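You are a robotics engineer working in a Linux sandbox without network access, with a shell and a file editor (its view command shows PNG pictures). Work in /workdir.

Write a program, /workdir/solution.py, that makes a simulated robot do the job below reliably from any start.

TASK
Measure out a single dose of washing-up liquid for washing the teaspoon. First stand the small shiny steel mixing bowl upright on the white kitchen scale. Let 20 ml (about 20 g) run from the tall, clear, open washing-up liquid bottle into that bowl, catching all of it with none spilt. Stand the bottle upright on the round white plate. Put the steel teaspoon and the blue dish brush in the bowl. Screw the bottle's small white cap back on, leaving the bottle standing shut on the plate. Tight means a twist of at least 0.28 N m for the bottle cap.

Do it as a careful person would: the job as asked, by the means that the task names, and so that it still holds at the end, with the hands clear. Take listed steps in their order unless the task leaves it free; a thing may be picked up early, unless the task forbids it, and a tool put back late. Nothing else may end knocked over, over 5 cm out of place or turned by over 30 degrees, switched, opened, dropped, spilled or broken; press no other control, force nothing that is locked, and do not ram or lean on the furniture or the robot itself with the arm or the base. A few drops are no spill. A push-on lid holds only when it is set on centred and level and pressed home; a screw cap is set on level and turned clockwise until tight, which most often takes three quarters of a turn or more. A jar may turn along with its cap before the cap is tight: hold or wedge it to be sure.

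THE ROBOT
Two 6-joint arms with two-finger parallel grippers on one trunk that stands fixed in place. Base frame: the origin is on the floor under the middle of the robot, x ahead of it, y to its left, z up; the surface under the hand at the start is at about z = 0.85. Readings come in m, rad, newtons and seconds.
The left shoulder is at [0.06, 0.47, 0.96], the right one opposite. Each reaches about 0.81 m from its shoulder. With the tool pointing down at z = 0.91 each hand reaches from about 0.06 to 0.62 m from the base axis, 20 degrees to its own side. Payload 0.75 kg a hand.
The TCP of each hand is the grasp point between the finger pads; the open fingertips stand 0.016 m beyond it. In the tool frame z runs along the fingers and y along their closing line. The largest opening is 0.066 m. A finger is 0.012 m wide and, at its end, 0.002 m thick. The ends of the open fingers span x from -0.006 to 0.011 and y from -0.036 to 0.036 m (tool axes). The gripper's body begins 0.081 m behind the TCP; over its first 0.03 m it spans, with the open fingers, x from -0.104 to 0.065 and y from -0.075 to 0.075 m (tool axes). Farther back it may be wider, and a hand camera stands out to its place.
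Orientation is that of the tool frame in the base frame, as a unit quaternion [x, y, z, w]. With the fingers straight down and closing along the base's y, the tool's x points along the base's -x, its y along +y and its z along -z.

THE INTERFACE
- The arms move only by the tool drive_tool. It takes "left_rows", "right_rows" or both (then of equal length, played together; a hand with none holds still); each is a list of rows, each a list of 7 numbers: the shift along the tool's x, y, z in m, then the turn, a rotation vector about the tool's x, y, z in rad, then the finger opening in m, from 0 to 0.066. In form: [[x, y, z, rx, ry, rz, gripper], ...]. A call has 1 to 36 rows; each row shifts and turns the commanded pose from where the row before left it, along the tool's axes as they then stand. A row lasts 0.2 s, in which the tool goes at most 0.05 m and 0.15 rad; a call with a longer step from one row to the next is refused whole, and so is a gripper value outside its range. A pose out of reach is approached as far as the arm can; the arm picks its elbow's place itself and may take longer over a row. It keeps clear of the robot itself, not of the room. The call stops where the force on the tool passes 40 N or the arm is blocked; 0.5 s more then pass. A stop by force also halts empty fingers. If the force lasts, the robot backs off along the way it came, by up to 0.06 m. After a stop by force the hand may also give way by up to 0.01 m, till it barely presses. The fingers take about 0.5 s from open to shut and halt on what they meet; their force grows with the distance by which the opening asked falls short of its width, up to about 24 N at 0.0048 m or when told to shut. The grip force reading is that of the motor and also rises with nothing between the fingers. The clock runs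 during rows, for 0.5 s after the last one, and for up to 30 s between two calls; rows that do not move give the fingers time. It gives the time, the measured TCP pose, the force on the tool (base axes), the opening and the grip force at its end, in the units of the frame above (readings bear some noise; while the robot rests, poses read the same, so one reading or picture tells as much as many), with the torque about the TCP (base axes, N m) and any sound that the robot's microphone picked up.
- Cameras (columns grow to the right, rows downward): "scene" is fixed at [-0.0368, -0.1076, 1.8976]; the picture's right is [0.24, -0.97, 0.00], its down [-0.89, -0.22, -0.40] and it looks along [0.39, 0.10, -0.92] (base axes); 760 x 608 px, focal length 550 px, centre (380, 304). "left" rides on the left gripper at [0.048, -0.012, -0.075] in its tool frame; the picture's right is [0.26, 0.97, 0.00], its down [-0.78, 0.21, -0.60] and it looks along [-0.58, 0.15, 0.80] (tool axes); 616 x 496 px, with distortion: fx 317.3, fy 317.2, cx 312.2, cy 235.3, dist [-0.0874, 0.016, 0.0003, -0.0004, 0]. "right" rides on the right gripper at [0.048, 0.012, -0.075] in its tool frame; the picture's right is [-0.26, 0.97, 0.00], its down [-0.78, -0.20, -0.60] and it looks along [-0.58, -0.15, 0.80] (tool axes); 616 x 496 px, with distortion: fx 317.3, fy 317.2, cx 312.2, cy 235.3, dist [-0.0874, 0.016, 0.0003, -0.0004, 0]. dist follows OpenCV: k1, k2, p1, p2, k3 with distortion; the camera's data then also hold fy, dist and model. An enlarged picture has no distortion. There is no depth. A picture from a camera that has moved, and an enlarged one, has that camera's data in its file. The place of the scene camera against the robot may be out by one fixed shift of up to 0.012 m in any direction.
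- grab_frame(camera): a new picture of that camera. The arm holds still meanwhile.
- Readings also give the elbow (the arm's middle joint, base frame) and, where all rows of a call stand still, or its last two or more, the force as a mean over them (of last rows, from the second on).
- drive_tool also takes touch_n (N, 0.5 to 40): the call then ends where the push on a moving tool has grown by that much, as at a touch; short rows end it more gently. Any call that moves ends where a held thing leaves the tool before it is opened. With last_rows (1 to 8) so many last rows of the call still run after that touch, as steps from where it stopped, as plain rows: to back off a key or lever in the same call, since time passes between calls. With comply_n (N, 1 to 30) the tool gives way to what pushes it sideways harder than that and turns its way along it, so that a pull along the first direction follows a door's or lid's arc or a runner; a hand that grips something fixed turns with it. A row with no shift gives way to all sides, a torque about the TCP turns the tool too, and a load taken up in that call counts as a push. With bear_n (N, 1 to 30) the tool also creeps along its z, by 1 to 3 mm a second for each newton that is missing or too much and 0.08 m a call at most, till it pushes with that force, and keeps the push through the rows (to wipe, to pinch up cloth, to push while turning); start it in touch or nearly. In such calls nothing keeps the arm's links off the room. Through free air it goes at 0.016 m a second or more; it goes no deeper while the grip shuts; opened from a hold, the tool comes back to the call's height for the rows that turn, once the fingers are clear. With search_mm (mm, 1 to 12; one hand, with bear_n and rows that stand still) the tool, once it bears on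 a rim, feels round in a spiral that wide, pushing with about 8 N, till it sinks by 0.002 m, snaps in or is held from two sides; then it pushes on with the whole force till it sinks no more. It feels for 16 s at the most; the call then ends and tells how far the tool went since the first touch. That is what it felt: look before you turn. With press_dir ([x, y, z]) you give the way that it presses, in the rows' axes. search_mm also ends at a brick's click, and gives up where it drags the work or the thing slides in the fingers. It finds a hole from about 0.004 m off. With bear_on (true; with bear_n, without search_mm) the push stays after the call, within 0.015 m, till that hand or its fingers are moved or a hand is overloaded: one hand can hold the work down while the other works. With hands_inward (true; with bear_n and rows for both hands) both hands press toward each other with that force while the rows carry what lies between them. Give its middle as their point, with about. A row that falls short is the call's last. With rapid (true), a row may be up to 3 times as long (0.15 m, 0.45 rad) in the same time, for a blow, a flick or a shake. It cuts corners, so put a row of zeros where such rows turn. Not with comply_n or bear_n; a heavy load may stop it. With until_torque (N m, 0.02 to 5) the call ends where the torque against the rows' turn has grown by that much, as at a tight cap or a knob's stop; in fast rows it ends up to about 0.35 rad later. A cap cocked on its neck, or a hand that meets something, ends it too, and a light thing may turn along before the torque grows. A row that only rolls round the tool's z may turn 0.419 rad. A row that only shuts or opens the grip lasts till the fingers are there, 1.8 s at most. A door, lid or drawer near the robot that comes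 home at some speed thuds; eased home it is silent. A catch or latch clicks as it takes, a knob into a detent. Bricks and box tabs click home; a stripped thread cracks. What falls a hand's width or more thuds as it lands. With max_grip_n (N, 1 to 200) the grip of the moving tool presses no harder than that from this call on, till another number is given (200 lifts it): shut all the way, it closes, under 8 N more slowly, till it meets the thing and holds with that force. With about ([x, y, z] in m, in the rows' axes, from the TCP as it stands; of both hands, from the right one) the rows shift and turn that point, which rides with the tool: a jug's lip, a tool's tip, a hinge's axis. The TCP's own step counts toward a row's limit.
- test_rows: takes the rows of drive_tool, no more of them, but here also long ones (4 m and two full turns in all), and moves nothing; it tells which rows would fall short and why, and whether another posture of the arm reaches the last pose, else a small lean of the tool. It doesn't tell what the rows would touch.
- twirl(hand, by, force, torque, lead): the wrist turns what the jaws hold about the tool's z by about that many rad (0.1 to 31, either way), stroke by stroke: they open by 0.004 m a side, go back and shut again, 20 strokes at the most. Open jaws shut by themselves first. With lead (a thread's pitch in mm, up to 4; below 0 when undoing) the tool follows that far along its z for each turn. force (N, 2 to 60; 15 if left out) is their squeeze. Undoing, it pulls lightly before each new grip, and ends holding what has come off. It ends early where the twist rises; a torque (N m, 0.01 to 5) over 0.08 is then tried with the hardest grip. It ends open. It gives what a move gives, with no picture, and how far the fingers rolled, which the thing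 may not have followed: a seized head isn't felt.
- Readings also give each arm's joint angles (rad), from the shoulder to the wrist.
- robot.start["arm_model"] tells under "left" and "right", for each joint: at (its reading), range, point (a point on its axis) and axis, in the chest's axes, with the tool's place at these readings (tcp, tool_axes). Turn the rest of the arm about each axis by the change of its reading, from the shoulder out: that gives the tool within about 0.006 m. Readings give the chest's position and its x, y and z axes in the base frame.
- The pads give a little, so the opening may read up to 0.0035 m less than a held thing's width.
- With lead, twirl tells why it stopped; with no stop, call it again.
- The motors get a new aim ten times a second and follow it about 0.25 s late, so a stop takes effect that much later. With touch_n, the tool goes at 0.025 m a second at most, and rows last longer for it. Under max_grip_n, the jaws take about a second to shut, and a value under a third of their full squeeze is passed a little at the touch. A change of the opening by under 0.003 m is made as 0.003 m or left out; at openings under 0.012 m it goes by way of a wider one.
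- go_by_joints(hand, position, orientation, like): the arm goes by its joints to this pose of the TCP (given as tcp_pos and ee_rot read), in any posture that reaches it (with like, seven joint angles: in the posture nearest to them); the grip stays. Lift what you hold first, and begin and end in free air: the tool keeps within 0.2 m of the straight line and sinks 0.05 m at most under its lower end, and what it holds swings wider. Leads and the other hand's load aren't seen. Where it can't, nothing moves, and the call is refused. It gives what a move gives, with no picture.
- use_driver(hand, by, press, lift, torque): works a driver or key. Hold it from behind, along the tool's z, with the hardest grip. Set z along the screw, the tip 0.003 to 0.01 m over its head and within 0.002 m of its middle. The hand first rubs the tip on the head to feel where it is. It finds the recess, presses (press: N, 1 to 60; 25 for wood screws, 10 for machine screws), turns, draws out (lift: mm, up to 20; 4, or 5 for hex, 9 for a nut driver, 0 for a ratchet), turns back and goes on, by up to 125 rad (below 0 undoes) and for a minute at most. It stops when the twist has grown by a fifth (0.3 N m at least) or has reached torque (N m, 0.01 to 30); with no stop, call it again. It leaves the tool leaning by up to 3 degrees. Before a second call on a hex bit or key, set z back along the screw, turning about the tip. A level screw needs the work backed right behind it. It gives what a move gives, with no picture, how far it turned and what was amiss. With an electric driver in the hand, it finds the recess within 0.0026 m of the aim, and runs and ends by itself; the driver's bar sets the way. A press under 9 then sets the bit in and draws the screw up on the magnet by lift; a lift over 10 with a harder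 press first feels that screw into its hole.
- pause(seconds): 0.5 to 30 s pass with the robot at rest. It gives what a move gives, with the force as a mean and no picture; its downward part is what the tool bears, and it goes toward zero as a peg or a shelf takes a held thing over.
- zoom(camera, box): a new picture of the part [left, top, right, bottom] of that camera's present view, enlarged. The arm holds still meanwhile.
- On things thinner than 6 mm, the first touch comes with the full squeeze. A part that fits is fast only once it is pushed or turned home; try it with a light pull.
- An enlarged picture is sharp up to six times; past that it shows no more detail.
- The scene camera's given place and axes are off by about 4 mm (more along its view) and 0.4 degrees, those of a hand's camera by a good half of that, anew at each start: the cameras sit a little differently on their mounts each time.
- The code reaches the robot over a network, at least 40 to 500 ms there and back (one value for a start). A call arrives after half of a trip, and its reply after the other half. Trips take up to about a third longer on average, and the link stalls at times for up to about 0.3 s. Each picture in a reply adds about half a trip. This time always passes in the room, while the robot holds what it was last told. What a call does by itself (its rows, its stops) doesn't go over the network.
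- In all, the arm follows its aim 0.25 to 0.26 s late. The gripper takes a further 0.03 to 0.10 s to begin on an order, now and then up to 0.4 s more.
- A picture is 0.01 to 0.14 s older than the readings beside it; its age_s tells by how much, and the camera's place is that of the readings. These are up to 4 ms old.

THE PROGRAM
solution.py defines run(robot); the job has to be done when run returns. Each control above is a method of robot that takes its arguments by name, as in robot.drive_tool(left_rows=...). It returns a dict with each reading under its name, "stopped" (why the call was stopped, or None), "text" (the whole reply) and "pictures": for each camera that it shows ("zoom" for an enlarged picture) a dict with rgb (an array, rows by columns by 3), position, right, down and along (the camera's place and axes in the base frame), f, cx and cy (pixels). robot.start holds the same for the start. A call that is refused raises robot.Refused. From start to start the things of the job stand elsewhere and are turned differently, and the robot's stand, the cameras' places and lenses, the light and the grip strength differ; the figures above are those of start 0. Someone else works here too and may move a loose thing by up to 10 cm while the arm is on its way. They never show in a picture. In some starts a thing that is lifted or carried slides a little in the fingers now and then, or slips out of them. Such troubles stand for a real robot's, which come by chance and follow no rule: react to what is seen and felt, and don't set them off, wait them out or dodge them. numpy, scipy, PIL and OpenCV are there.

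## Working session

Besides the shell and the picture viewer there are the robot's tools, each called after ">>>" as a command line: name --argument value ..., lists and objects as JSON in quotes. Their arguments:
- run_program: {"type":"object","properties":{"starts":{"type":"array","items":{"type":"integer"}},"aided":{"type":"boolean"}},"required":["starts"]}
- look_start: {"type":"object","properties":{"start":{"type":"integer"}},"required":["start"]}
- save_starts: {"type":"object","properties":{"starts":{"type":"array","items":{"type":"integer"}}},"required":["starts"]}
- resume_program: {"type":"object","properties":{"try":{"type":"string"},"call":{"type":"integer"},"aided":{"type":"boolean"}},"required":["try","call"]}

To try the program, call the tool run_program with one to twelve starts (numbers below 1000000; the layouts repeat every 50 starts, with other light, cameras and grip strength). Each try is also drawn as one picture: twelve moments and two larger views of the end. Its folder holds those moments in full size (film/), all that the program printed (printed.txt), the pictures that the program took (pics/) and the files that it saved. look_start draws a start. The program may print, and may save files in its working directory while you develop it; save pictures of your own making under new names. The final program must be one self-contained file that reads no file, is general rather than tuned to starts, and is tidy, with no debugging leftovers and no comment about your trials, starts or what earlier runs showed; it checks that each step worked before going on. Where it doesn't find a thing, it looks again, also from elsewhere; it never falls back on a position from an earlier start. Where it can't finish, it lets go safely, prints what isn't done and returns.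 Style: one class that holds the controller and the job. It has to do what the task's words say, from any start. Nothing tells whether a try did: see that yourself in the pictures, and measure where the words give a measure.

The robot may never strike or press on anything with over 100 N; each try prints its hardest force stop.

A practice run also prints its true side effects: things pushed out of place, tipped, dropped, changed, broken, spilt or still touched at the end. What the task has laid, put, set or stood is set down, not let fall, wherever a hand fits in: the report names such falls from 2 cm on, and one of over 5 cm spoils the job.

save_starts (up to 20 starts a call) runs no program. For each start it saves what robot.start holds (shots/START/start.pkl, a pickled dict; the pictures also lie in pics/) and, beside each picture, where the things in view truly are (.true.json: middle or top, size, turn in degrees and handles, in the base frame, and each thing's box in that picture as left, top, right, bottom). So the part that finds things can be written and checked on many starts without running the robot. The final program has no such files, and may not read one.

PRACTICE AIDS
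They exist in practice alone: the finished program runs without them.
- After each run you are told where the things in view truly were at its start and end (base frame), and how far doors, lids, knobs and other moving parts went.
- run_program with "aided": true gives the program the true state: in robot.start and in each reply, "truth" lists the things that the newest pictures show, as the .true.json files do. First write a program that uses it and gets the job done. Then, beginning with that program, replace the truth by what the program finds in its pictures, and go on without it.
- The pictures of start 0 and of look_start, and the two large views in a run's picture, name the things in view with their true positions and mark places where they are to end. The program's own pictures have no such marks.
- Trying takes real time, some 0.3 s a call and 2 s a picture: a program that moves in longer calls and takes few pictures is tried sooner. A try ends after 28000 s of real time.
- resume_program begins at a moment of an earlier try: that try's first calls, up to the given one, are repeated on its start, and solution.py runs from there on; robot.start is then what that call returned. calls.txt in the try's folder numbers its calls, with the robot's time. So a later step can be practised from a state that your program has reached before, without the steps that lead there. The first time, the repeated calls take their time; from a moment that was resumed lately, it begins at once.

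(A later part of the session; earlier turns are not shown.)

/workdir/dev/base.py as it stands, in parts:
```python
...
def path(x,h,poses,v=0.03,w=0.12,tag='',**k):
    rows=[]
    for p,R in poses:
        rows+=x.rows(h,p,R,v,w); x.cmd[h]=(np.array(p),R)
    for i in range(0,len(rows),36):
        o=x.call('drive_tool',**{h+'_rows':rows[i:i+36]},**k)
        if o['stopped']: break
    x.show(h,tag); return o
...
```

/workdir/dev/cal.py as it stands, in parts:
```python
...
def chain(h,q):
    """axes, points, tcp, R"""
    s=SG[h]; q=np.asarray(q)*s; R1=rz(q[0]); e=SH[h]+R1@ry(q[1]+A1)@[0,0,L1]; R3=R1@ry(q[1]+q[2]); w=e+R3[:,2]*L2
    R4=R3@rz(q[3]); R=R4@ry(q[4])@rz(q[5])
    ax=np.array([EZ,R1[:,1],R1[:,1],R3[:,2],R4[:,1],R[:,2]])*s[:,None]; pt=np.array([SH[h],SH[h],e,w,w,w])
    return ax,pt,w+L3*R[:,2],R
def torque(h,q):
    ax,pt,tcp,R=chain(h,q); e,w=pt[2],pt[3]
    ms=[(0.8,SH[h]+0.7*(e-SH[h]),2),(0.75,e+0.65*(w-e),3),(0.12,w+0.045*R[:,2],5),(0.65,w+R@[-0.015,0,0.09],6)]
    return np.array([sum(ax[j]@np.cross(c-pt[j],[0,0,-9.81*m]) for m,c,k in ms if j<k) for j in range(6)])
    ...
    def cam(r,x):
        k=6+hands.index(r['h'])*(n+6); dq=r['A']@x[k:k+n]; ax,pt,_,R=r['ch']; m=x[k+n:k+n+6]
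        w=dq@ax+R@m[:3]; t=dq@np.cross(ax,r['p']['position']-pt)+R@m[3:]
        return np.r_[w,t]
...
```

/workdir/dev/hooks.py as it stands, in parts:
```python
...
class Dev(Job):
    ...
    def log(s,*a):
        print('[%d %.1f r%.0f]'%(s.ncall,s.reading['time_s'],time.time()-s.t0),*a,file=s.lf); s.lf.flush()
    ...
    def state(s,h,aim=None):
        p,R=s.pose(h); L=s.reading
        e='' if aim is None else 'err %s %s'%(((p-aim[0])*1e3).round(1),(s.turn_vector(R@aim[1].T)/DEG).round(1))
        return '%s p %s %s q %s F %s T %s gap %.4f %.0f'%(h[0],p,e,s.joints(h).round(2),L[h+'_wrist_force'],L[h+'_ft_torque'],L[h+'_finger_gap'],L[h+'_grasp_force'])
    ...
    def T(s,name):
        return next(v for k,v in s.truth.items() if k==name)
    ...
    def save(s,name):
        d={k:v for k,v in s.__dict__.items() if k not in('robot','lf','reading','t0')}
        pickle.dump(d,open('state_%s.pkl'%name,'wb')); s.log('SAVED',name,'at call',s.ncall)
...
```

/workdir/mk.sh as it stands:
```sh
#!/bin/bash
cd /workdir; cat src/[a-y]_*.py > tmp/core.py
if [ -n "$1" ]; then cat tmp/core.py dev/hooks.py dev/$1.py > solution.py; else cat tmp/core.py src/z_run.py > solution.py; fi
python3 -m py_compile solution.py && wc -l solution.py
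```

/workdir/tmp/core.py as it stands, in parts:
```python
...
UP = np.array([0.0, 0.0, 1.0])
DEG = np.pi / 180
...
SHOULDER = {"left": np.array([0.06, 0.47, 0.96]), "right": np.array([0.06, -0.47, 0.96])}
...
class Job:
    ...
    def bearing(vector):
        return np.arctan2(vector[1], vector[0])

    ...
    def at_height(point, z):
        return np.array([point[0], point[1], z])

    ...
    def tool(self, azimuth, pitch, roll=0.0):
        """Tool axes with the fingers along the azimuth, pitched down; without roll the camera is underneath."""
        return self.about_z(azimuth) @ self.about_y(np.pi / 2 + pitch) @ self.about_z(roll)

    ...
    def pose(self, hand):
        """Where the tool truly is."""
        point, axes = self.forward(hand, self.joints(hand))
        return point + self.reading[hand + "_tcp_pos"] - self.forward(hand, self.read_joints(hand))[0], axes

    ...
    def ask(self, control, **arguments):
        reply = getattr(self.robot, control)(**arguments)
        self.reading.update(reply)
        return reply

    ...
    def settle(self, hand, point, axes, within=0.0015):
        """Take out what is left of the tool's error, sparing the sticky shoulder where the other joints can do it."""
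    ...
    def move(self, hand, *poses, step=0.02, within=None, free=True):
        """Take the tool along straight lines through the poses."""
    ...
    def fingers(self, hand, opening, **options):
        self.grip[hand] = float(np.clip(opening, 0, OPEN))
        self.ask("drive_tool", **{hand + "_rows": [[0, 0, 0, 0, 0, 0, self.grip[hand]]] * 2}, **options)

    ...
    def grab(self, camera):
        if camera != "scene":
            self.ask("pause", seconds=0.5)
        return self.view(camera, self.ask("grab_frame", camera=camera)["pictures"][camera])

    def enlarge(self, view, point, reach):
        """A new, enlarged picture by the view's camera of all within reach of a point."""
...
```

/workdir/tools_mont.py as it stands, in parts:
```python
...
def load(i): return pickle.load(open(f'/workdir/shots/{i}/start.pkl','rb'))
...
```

View /workdir/tmp/m.png

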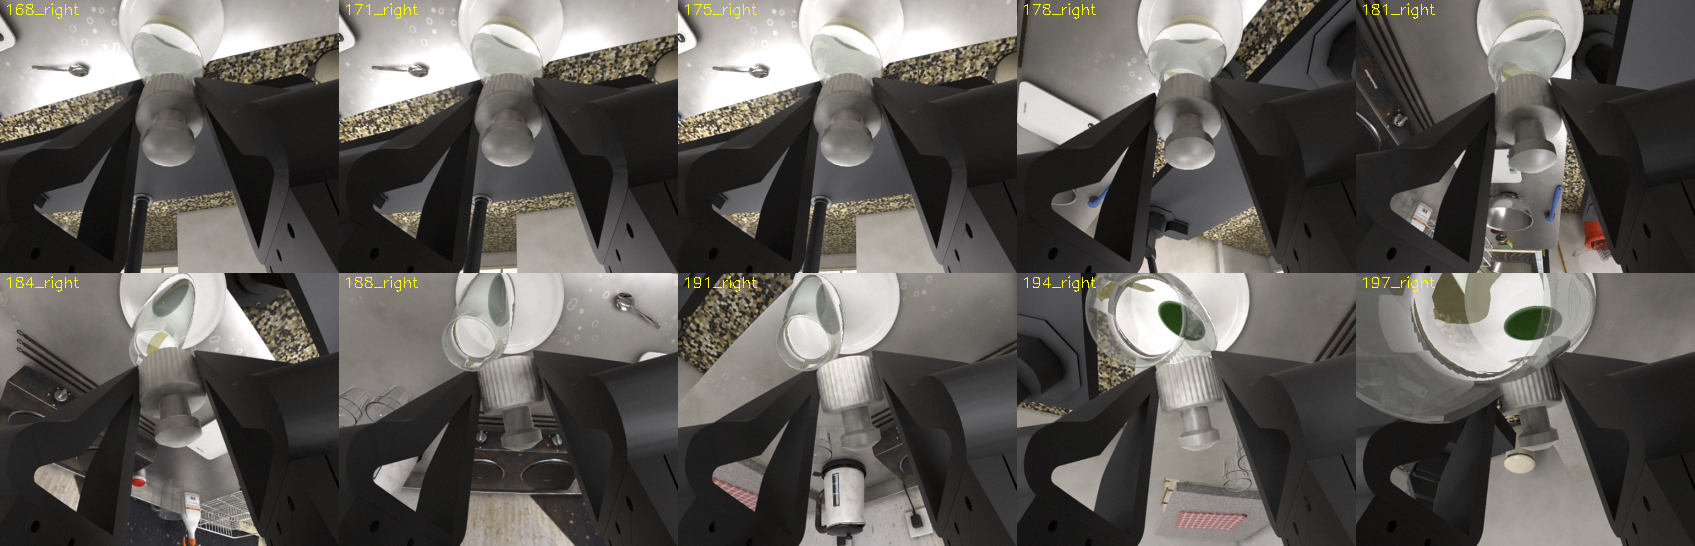

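```bash
cd /workdir && cat > dev/x4.py <<'E'
def both(s):
    s.grab('right'); a=s.now.get('bottle cap',{}); b=s.now.get('washing-up liquid bottle',{})
    if not b: s.grab('scene'); b=s.now.get('washing-up liquid bottle',{})
    s.log('TRUTH cap',[a.get(k) for k in('centre','yaw','tilt','foot_top_z')],'bottle',[b.get(k) for k in('centre','yaw','tilt','foot_top_z')])
    return a,b
def run(robot):
    s=Dev(robot,'012_start5/state_hover'); B='washing-up liquid bottle'; h='right'
    c=np.array(s.T(B)['centre']); az=s.bearing(c-SHOULDER[h]); R=s.tool(az,90*DEG,-2.6); p=s.at_height(c,1.169)
    s.move(h,(p+0.02*UP,s.tool(az,90*DEG,-1.3)),(p+0.02*UP,R),within=0.001)
    for off in ((0.0025,0),(0,0.0015),(0,0)):
        s.move(h,(p+0.008*UP,R),step=0.005); s.move(h,(p+0.003*UP,R),step=0.005,within=0.001); a,b=both(s)
        d=np.array(b['centre'])+[*off,0]-a['centre']; p=s.at_height(s.pose(h)[0]+d,1.169)
        s.settle(h,p+0.003*UP,R,0.0007); s.log('OFF',off); both(s); s.enlarge(s.grab(h),p-0.015*UP,0.03)
        for d in np.arange(0,-0.03,-0.003):
            s.move(h,(p+d*UP,R),free=False)
            if s.pose(h)[0][2]-p[2]-d>0.003: break
        both(s)
    s.save('on')
    if s.pose(h)[0][2]>1.165: return
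    for i in range(7):
        o=s.ask('drive_tool',right_rows=[[0,0,0,0,0,0.1,0]]*7,bear_n=6,until_torque=0.45); s.log(s.state(h)); a,b=both(s)
        if o['stopped'] or a['tilt']>10: break
E
./mk.sh x4
```

```text
702 solution.py
```

>>> resume_program --try "012_start5" --call 128 --aided true

```text
start 5: the program ran to its end; ended at 257 s after 82 calls; force stops 0; side effects: dish soap/cap is still touched; picture: runs/014_start5/film.png
truly, at the start (base frame, m): steel mixing bowl middle [0.51, 0.33, 0.9], turned -90.0 degrees; kitchen scale pan top [0.568, 0.12, 0.868], turned -90.0 degrees; washing-up liquid bottle middle [0.475, -0.071, 0.997], turned 12.0 degrees; side plate middle [0.377, -0.279, 0.86], turned 95.0 degrees; teaspoon middle [0.365, -0.012, 0.857], turned -109.0 degrees; dish brush middle [0.324, 0.368, 0.87], turned 80.0 degrees; wire brush middle [0.595, 0.469, 0.87], turned -86.0 degrees; faceted glass middle [0.62, -0.56, 0.895], turned -90.0 degrees
truly, at the end (base frame, m): steel mixing bowl middle [0.51, 0.33, 0.9], turned -90.0 degrees; kitchen scale pan top [0.568, 0.12, 0.868], turned -90.0 degrees; washing-up liquid bottle middle [0.372, -0.281, 1.003], turned 19.0 degrees; side plate middle [0.377, -0.279, 0.86], turned 95.0 degrees; teaspoon middle [0.365, -0.012, 0.857], turned -109.0 degrees; dish brush middle [0.324, 0.368, 0.87], turned 80.0 degrees; bottle cap middle [0.371, -0.279, 1.153], turned 126.0 degrees; darkened flat skewer middle [0.672, -0.239, 0.851], turned -90.0 degrees; darkened flat skewer middle [0.693, -0.233, 0.851], turned -90.0 degrees; right hot plate heat dial middle [0.733, -0.335, 0.893], turned to 210.0 degrees (shut 210.0, open 0.0)
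truly, parts that move: right hot plate heat dial turns from 210 (shut) to 0 (open) degrees: 210 at the start, 210 to 210 on the way, 210 at the end; kitchen scale tare button slides from 0 (shut) to 2 (open) mm: -0 at the start, -0 to -0 on the way, -0 at the end
```

```bash
cd /workdir && sed -E 's/ q \[[^]]*\]//; s/scene \[.*//; s/^\[([0-9]+) [^]]*\]/\1/; s/ gap 0.03.*//' runs/014_start5/log.txt | cut -c1-300 | awk '/drive 1 /{sub(/ F .*/,"")} {print}'
```

```text
129   drive 28 r p [ 0.374  -0.2777  1.1888] err [-0.  -0.7 -0.2] [-0.3  0.2 -0.5] F [8.6, 4.7, 5.2] T [0.1, -0.03, -0.01]
130   drive 3 r p [ 0.3747 -0.2766  1.1768] err [ 0.7  0.4 -0.2] [-0.1 -0.1 -0. ] F [16.8, 10.0, 13.2] T [-0.24, 0.25, -0.1]
131   drive 2 r p [ 0.3739 -0.277   1.1721] err [-0.1  0.   0.1] [-0.1 -0.   0.1] F [16.4, 11.0, 13.2] T [-0.24, 0.26, -0.05]
133 TRUTH cap [[0.37, -0.278, 1.174], 45.0, 0, [1.152, 1.196]] bottle [[0.374, -0.277, 1.003], 51.0, 0, [0.856, 1.15]]
134   drive 1 r p [ 0.3801 -0.2772  1.1726] err [-0.3 -0.8  1.1] [ 0.   0.  -0.3]
135   drive 1 r p [ 0.3802 -0.2769  1.1721] err [ 0.1 -0.9  0.8] [-0.1  0.  -0.1]
135 OFF (0.0025, 0)
137 TRUTH cap [[0.376, -0.277, 1.174], 44.0, 0, [1.152, 1.196]] bottle [[0.374, -0.277, 1.003], 51.0, 0, [0.856, 1.15]]
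141   drive 1 r p [ 0.3797 -0.2762  1.1691] err [-0.2  0.1  0.1] [-0.1 -0.   0.1]
142   drive 1 r p [ 0.3789 -0.2766  1.1692] err [-1.  -0.3  3.2] [ 0.  -0.3  0.2]
144 TRUTH cap [[0.375, -0.277, 1.172], 45.0, 0, [1.15, 1.194]] bottle [[0.373, -0.277, 1.003], 51.0, 0, [0.856, 1.15]]
145   drive 2 r p [ 0.3799 -0.2766  1.1777] err [-0.  -0.3  0.7] [-0.1 -0.2 -0.1] F [-14.7, -9.4, -14.6] T [0.23, -0.28, 0.09]
146   drive 1 r p [ 0.3802 -0.2767  1.1723] err [ 0.3 -0.4  0.3] [-0.2 -0.  -0.2]
148 TRUTH cap [[0.376, -0.278, 1.175], 44.0, 0, [1.153, 1.197]] bottle [[0.374, -0.277, 1.003], 51.0, 0, [0.856, 1.15]]
149   drive 1 r p [ 0.3775 -0.2758  1.1719] err [-0.9 -1.4 -0.1] [-0.2 -0.1  0.2]
150   drive 1 r p [ 0.3775 -0.2745  1.1718] err [-0.5 -0.4 -0. ] [-0.1  0.1  0.2]
150 OFF (0, 0.0015)
152 TRUTH cap [[0.374, -0.275, 1.175], 45.0, 0, [1.152, 1.197]] bottle [[0.374, -0.277, 1.003], 51.0, 0, [0.856, 1.15]]
156   drive 1 r p [ 0.377  -0.2747  1.1692] err [-0.8 -0.2  0.2] [ 0.1 -0.2  0.2]
157   drive 1 r p [ 0.376  -0.2753  1.1679] err [-1.8 -0.8  1.9] [ 0.1 -0.1 -0.2]
158   drive 1 r p [ 0.3771 -0.2748  1.1626] err [-0.8 -0.3 -0.4] [-0.1  0.1 -0.2]
159   drive 1 r p [ 0.3775 -0.2746  1.1599] err [-0.4 -0.1 -0.1] [-0.2  0.1 -0.1]
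160   drive 1 r p [ 0.3766 -0.2745  1.1574] err [-1.3 -0.1  0.4] [-0.1 -0.2  0.2]
161   drive 1 r p [ 0.3777 -0.275   1.1533] err [-0.2 -0.6 -0.7] [-0.   0.  -0.1]
162   drive 1 r p [ 0.3772 -0.2753  1.1525] err [-0.7 -0.9  1.5] [-0.1 -0.  -0.2]
163   drive 1 r p [ 0.3755 -0.2759  1.1527] err [-2.3 -1.5  4.7] [ 0.  -0.4 -0.2]
165 TRUTH cap [[0.372, -0.276, 1.155], 44.0, 0, [1.133, 1.177]] bottle [[0.372, -0.276, 1.003], 52.0, 0, [0.856, 1.15]]
166   drive 5 r p [ 0.3784 -0.2743  1.1766] err [ 0.6  0.2 -0.4] [-0.  -0.1 -0.1] F [-15.3, -8.5, -16.7] T [0.24, -0.27, -0.02]
167   drive 1 r p [ 0.3781 -0.2751  1.1705] err [ 0.3 -0.6 -1.5] [-0.4  0.5 -0.1]
168   drive 1 r p [ 0.3779 -0.2752  1.1708] err [-0.5 -0.5 -0.8] [-0.1 -0.  -0.1]
169   drive 1 r p [ 0.3779 -0.2752  1.1712] err [-0.5 -0.5 -0.2] [-0.1 -0.   0.1]
170   drive 1 r p [ 0.378  -0.2749  1.1726] err [0.  0.  0.8] [ 0.  -0.2  0.1]
172 TRUTH cap [[0.373, -0.275, 1.176], 45.0, 0, [1.154, 1.198]] bottle [[0.374, -0.274, 1.024], 52.0, 0, [0.877, 1.171]]
173   drive 1 r p [ 0.3774 -0.2749  1.174 ] err [-1.6 -0.8  2.6] [ 0. -0.  0.]
174   drive 1 r p [ 0.3782 -0.2742  1.1714] err [-0.3 -0.6  0.2] [-0.1  0.  -0. ]
174 OFF (0, 0)
176 TRUTH cap [[0.374, -0.275, 1.173], 45.0, 0, [1.151, 1.195]] bottle [[0.374, -0.275, 1.021], 52.0, 0, [0.874, 1.167]]
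180   drive 1 r p [ 0.3784 -0.2739  1.1682] err [ 0.2  0.1 -0.8] [-0.2  0.1 -0.2]
181   drive 1 r p [ 0.3785 -0.2741  1.1655] err [ 0.3 -0.1 -0.5] [-0.1  0.1 -0.2]
182   drive 1 r p [ 0.3785 -0.2747  1.1633] err [ 0.2 -0.7  0.3] [ 0.  -0.  -0.3]
183   drive 1 r p [ 0.3781 -0.2736  1.1599] err [-0.2  0.3 -0.1] [-0.1 -0.   0. ]
184   drive 1 r p [ 0.3777 -0.274   1.157 ] err [-0.6 -0.1 -0. ] [-0.1 -0.   0.1]
185   drive 1 r p [ 0.3777 -0.2748  1.1543] err [-0.5 -0.9  0.3] [ 0.2 -0.3 -0.1]
186   drive 1 r p [ 0.3775 -0.2751  1.1529] err [-0.7 -1.2  1.9] [ 0.2 -0.3 -0.2]
187   drive 1 r p [ 0.377  -0.2749  1.1527] err [-1.2 -1.   4.7] [ 0.2 -0.6 -0.1]
189 TRUTH cap [[0.373, -0.275, 1.155], 45.0, 0, [1.133, 1.177]] bottle [[0.373, -0.275, 1.003], 52.0, 0, [0.856, 1.15]]
189 SAVED on at call 189
190    call drive_tool {'bear_n': 6, 'until_torque': 0.45} stopped: None | right joints allow a turn about the tool's z of: [4.887, -1.047]
190 r p [ 0.3756 -0.2758  1.152 ]  F [-6.8, -6.3, -4.3] T [0.18, -0.47, 0.05]
192 TRUTH cap [[0.372, -0.275, 1.155], 5.0, 0, [1.133, 1.177]] bottle [[0.373, -0.275, 1.003], 52.0, 0, [0.856, 1.15]]
193    call drive_tool {'bear_n': 6, 'until_torque': 0.45} stopped: None | right joints allow a turn about the tool's z of: [4.189, -1.745]
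193 r p [ 0.3751 -0.2755  1.1512]  F [9.8, 5.4, 25.5] T [-0.26, 0.58, 0.11]
195 TRUTH cap [[0.373, -0.274, 1.154], -35.0, 0, [1.132, 1.176]] bottle [[0.373, -0.274, 1.003], 48.0, 0, [0.856, 1.15]]
196    call drive_tool {'bear_n': 6, 'until_torque': 0.45} stopped: None | right joints allow a turn about the tool's z of: [3.491, -2.443]
196 r p [ 0.3742 -0.2762  1.1509]  F [-8.9, -4.5, -0.4] T [0.1, -0.32, 0.08]
198 TRUTH cap [[0.374, -0.275, 1.154], -75.0, 0, [1.132, 1.176]] bottle [[0.374, -0.274, 1.003], 47.0, 0, [0.856, 1.15]]
199    call drive_tool {'bear_n': 6, 'until_torque': 0.45} stopped: None | right joints allow a turn about the tool's z of: [2.793, -3.142]
199 r p [ 0.3745 -0.2761  1.1504]  F [7.1, 3.1, 21.0] T [-0.35, 0.28, 0.07]
201 TRUTH cap [[0.375, -0.276, 1.153], -115.0, 1, [1.131, 1.176]] bottle [[0.374, -0.275, 1.003], 47.0, 1, [0.856, 1.15]]
202    call drive_tool {'bear_n': 6, 'until_torque': 0.45} stopped: None | right joints allow a turn about the tool's z of: [2.094, -3.84]
202 r p [ 0.3742 -0.275   1.1493]  F [-0.8, 0.0, 9.3] T [0.23, -0.3, 0.1]
204 TRUTH cap [[0.375, -0.276, 1.153], -154.0, 1, [1.131, 1.175]] bottle [[0.374, -0.275, 1.003], 46.0, 1, [0.856, 1.15]]
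205    call drive_tool {'bear_n': 6, 'until_torque': 0.45} stopped: None | right joints allow a turn about the tool's z of: [1.396, -4.538]
205 r p [ 0.3738 -0.2742  1.1489]  F [9.2, 6.9, 29.7] T [-0.25, 0.46, 0.1]
207 TRUTH cap [[0.373, -0.277, 1.153], 166.0, 1, [1.13, 1.175]] bottle [[0.374, -0.275, 1.003], 46.0, 1, [0.856, 1.15]]
208    call drive_tool {'bear_n': 6, 'until_torque': 0.45} stopped: None | right joints allow a turn about the tool's z of: [0.698, -5.236]
208 r p [ 0.3734 -0.2762  1.1481]  F [-9.8, -7.2, -1.6] T [0.16, -0.46, 0.05]
210 TRUTH cap [[0.371, -0.279, 1.153], 126.0, 1, [1.13, 1.175]] bottle [[0.372, -0.281, 1.003], 19.0, 1, [0.856, 1.15]]
```

```bash
cd /workdir
cat > dev/x5.py <<'E'
def both(s):
    s.grab('right'); a=s.now.get('bottle cap',{}); b=s.now.get('washing-up liquid bottle',{})
    if not b: s.grab('scene'); b=s.now.get('washing-up liquid bottle',{})
    s.log('TRUTH cap',[a.get(k) for k in('centre','yaw','tilt')],'bottle',[b.get(k) for k in('centre','yaw','tilt')],'rel',(a['yaw']-b['yaw'])%180)
    return a,b
def run(robot):
    s=Dev(robot,'014_start5/state_on'); B='washing-up liquid bottle'; h='right'; s.ncall=210
    s.ask('drive_tool',right_rows=[[0,0,0,0,0,0,0]]*2+[[0,0,0,0,0,0,0.045]]*3+[[0,0,0,0,0,-0.3,0.045]]*8); s.log(s.state(h)); both(s)
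    s.fingers(h,0); both(s)
    for n in (12,20,30):
        o=s.ask('drive_tool',right_rows=[[0,0,0,0,0,0,0]]*15,bear_n=n,bear_on=True); s.log(s.state(h)); both(s)
        for i in range(3):
            o=s.ask('drive_tool',right_rows=[[0,0,0,0,0,0.03,0]]*5,bear_n=n,bear_on=True); s.log(s.state(h)); a,b=both(s)
            if o['stopped'] or a['tilt']>10: return
E
./mk.sh x5; cat > tmp/a.py <<'E'
import sys; sys.path.insert(0,'/workdir/dev')
from cal import *
log=pickle.load(open('runs/008_start2/log.pkl','rb')); E=[];Tq=[];G=[]
for t,qc,q,F,T in log:
    ax,pt,tcp,R=chain('right',q); tau=np.array([ax[j]@(np.cross(tcp-pt[j],F)+T) for j in range(6)]); E.append(q-qc); Tq.append(tau); G.append(torque('right',q))
E,Tq,G=map(np.array,(E,Tq,G))
for part in (slice(0,51),slice(51,102)):
  for j in range(6):
    k,b=np.polyfit(E[part,j],Tq[part,j],1); print(j,'K %.1f b %.2f'%(k,b),'corr %.2f'%np.corrcoef(E[part,j],Tq[part,j])[0,1],'tau range',Tq[part,j].min().round(2),Tq[part,j].max().round(2),'grav',G[part,j].mean().round(2))
E
python3 tmp/a.py
```

```text
694 solution.py
0 K 109.2 b 0.08 corr 0.67 tau range -0.81 0.69 grav 0.0
1 K 101.7 b -1.66 corr 0.81 tau range -2.6 3.39 grav 6.14
2 K 244.4 b -0.92 corr 0.45 tau range -5.75 5.61 grav 3.51
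3 K 26.9 b -0.04 corr 0.41 tau range -0.43 0.32 grav 0.0
4 K 74.7 b 0.01 corr 0.33 tau range -4.0 3.42 grav 0.07
5 K 0.9 b 0.00 corr 0.11 tau range -0.06 0.07 grav -0.0
0 K 15.6 b 0.16 corr 0.08 tau range -1.0 1.97 grav 0.0
1 K 199.5 b -4.58 corr 0.99 tau range -3.49 5.55 grav 8.13
2 K 253.5 b -0.82 corr 0.85 tau range -3.17 4.0 grav 4.06
3 K 51.2 b -0.34 corr 0.44 tau range -0.79 1.0 grav 0.33
4 K 100.2 b 0.06 corr 0.69 tau range -1.04 1.69 grav 0.28
5 K 4.0 b 0.01 corr 0.39 tau range -0.12 0.14 grav -0.0
```

>>> resume_program --try "014_start5" --call 210 --aided true

```text
start 5: the program ran to its end; ended at 294 s after 36 calls; force stops 3, the hardest at 40 N; side effects: dish soap is still touched; dish soap/cap is still touched; picture: runs/015_start5/film.png
truly, at the start (base frame, m): steel mixing bowl middle [0.51, 0.33, 0.9], turned -90.0 degrees; kitchen scale pan top [0.568, 0.12, 0.868], turned -90.0 degrees; washing-up liquid bottle middle [0.475, -0.071, 0.997], turned 12.0 degrees; side plate middle [0.377, -0.279, 0.86], turned 95.0 degrees; teaspoon middle [0.365, -0.012, 0.857], turned -109.0 degrees; dish brush middle [0.324, 0.368, 0.87], turned 80.0 degrees; wire brush middle [0.595, 0.469, 0.87], turned -86.0 degrees; faceted glass middle [0.62, -0.56, 0.895], turned -90.0 degrees
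truly, at the end (base frame, m): steel mixing bowl middle [0.51, 0.33, 0.9], turned -90.0 degrees; kitchen scale pan top [0.568, 0.12, 0.868], turned -90.0 degrees; washing-up liquid bottle middle [0.372, -0.278, 1.003], turned -19.0 degrees; side plate middle [0.377, -0.279, 0.86], turned 95.0 degrees; teaspoon middle [0.365, -0.012, 0.857], turned -109.0 degrees; dish brush middle [0.324, 0.368, 0.87], turned 80.0 degrees; bottle cap middle [0.372, -0.28, 1.153], turned 86.0 degrees; darkened flat skewer middle [0.672, -0.239, 0.851], turned -90.0 degrees; darkened flat skewer middle [0.693, -0.233, 0.851], turned -90.0 degrees; right hot plate heat dial middle [0.733, -0.335, 0.893], turned to 210.0 degrees (shut 210.0, open 0.0); darkened flat skewer middle [0.714, -0.227, 0.851], turned -90.0 degrees; faceted glass middle [0.62, -0.56, 0.895], turned -90.0 degrees; kitchen scale tare button middle [0.464, 0.065, 0.869], slid to -0.0 (shut 0.0, open 0.002)
truly, parts that move: right hot plate heat dial turns from 210 (shut) to 0 (open) degrees: 210 at the start, 210 to 210 on the way, 210 at the end; kitchen scale tare button slides from 0 (shut) to 2 (open) mm: -0 at the start, -0 to -0 on the way, -0 at the end
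```

```bash
cd /workdir && sed -E 's/ q \[[^]]*\]//; s/scene \[.*//; s/^\[([0-9]+) [^]]*\]/\1/; s/right joints allow.*\]//' runs/015_start5/log.txt | cut -c1-300 | grep -v 'stopped: None | *$'
```

```text
211 r p [ 0.375  -0.2748  1.1422]  F [-6.7, -5.0, -5.4] T [0.22, -0.16, 0.03] gap 0.0453 0
213 TRUTH cap [[0.373, -0.284, 1.152], 126.0, 0] bottle [[0.373, -0.284, 1.003], 19.0, 0] rel 107.0
214   fingers 0 r p [ 0.375  -0.2746  1.1421]  F [-2.8, -3.6, -0.3] T [-0.22, 0.0, -0.07] gap 0.0320 24
216 TRUTH cap [[0.369, -0.278, 1.153], 127.0, 1] bottle [[0.371, -0.281, 1.003], 19.0, 1] rel 108.0
217 r p [ 0.3752 -0.2759  1.1416]  F [11.8, 6.3, 31.6] T [-0.2, 0.48, 0.06] gap 0.0320 24
219 TRUTH cap [[0.369, -0.279, 1.153], 127.0, 1] bottle [[0.371, -0.281, 1.003], 19.0, 1] rel 108.0
220 r p [ 0.3748 -0.2762  1.1361]  F [3.3, 0.7, 23.0] T [0.08, -0.01, 0.19] gap 0.0301 24
222 TRUTH cap [[0.369, -0.279, 1.153], 121.0, 1] bottle [[0.37, -0.282, 1.003], 14.0, 1] rel 107.0
223 r p [ 0.3741 -0.2765  1.136 ]  F [-5.9, -5.6, 9.0] T [0.3, -0.25, 0.13] gap 0.0299 24
225 TRUTH cap [[0.368, -0.278, 1.153], 113.0, 2] bottle [[0.368, -0.282, 1.003], 7.0, 1] rel 106.0
226 r p [ 0.3744 -0.277   1.1294]  F [0.2, -0.4, 17.2] T [-0.18, -0.01, 0.15] gap 0.0283 24
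228 TRUTH cap [[0.368, -0.278, 1.153], 108.0, 2] bottle [[0.368, -0.282, 1.003], 2.0, 1] rel 106.0
229    call drive_tool {'bear_n': 20, 'bear_on': True} stopped: stopped in row 10 (right hand): the force on the tool passed its limit at 40 N (the readings are from after the stop); the commanded pose is now the measured one |  ; stops so far: 1, the hardest at 40 N ; stopped in row 10 (right hand)
229 r p [ 0.3753 -0.2779  1.1281]  F [0.9, 1.2, 1.8] T [-0.08, -0.06, -0.03] gap 0.0283 24
231 TRUTH cap [[0.369, -0.279, 1.153], 109.0, 1] bottle [[0.368, -0.282, 1.003], 3.0, 1] rel 106.0
232    call drive_tool {'bear_n': 20, 'bear_on': True} stopped: None |  ; stops so far: 1, the hardest at 40 N
232 r p [ 0.3751 -0.2814  1.1279]  F [5.0, 1.4, 25.0] T [-0.42, 0.01, 0.09] gap 0.0281 24
234 TRUTH cap [[0.369, -0.282, 1.152], 102.0, 0] bottle [[0.368, -0.282, 1.003], -3.0, 0] rel 105.0
235    call drive_tool {'bear_n': 20, 'bear_on': True} stopped: None |  ; stops so far: 1, the hardest at 40 N
235 r p [ 0.3754 -0.2811  1.1274]  F [6.4, 3.9, 27.8] T [-0.87, 0.07, 0.15] gap 0.0281 24
237 TRUTH cap [[0.369, -0.281, 1.152], 96.0, 0] bottle [[0.369, -0.28, 1.003], -9.0, 0] rel 105.0
238    call drive_tool {'bear_n': 20, 'bear_on': True} stopped: None |  ; stops so far: 1, the hardest at 40 N
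238 r p [ 0.3759 -0.2805  1.1256]  F [5.5, 1.6, 28.0] T [-0.55, 0.19, 0.26] gap 0.0283 24
240 TRUTH cap [[0.37, -0.28, 1.152], 91.0, 0] bottle [[0.37, -0.279, 1.003], -14.0, 0] rel 105.0
241    call drive_tool {'bear_n': 30, 'bear_on': True} stopped: stopped in row 3 (right hand): the force on the tool passed its limit at 40 N (the readings are from after the stop); the commanded pose is now the measured one |  ; stops so far: 2, the hardest at 40 N ; stopped in row 3 (right hand): 
241 r p [ 0.3758 -0.2805  1.1253]  F [-1.5, -0.5, 0.5] T [-0.13, -0.04, -0.04] gap 0.0288 24
243 TRUTH cap [[0.37, -0.28, 1.153], 91.0, 0] bottle [[0.37, -0.279, 1.003], -14.0, 1] rel 105.0
244    call drive_tool {'bear_n': 30, 'bear_on': True} stopped: stopped in row 5 (right hand): the force on the tool passed its limit at 40 N (the readings are from after the stop); the commanded pose is now the measured one |  ; stops so far: 3, the hardest at 40 N ; stopped in row 5 (right hand): 
244 r p [ 0.3774 -0.2817  1.1243]  F [-0.8, 1.9, 5.1] T [-0.31, 0.1, -0.11] gap 0.0308 25
246 TRUTH cap [[0.372, -0.28, 1.153], 86.0, 1] bottle [[0.372, -0.278, 1.003], -19.0, 1] rel 105.0
```

```bash
cd /workdir && ls && cat mk.sh && wc -l src/*.py dev/*.py
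```

```text
__pycache__
dev
mk.sh
mo.py
pics
runs
shots
solution.py
src
start0
tmp
tools_mont.py
#!/bin/bash
cd /workdir; cat src/[a-y]_*.py > tmp/core.py
if [ -n "$1" ]; then cat tmp/core.py dev/hooks.py dev/$1.py > solution.py; else cat tmp/core.py src/z_run.py > solution.py; fi
python3 -m py_compile solution.py && wc -l solution.py
   62 src/a_head.py
  303 src/b_motion.py
  264 src/c_camera.py
  158 dev/base.py
   58 dev/cal.py
   25 dev/e1.py
   24 dev/e2.py
   21 dev/e3.py
   20 dev/e4.py
   32 dev/e5.py
   13 dev/e6.py
   51 dev/hooks.py
   14 dev/off.py
   88 dev/reg.py
   10 dev/x1.py
   35 dev/x2.py
   35 dev/x3.py
   22 dev/x4.py
   14 dev/x5.py
 1249 total
```

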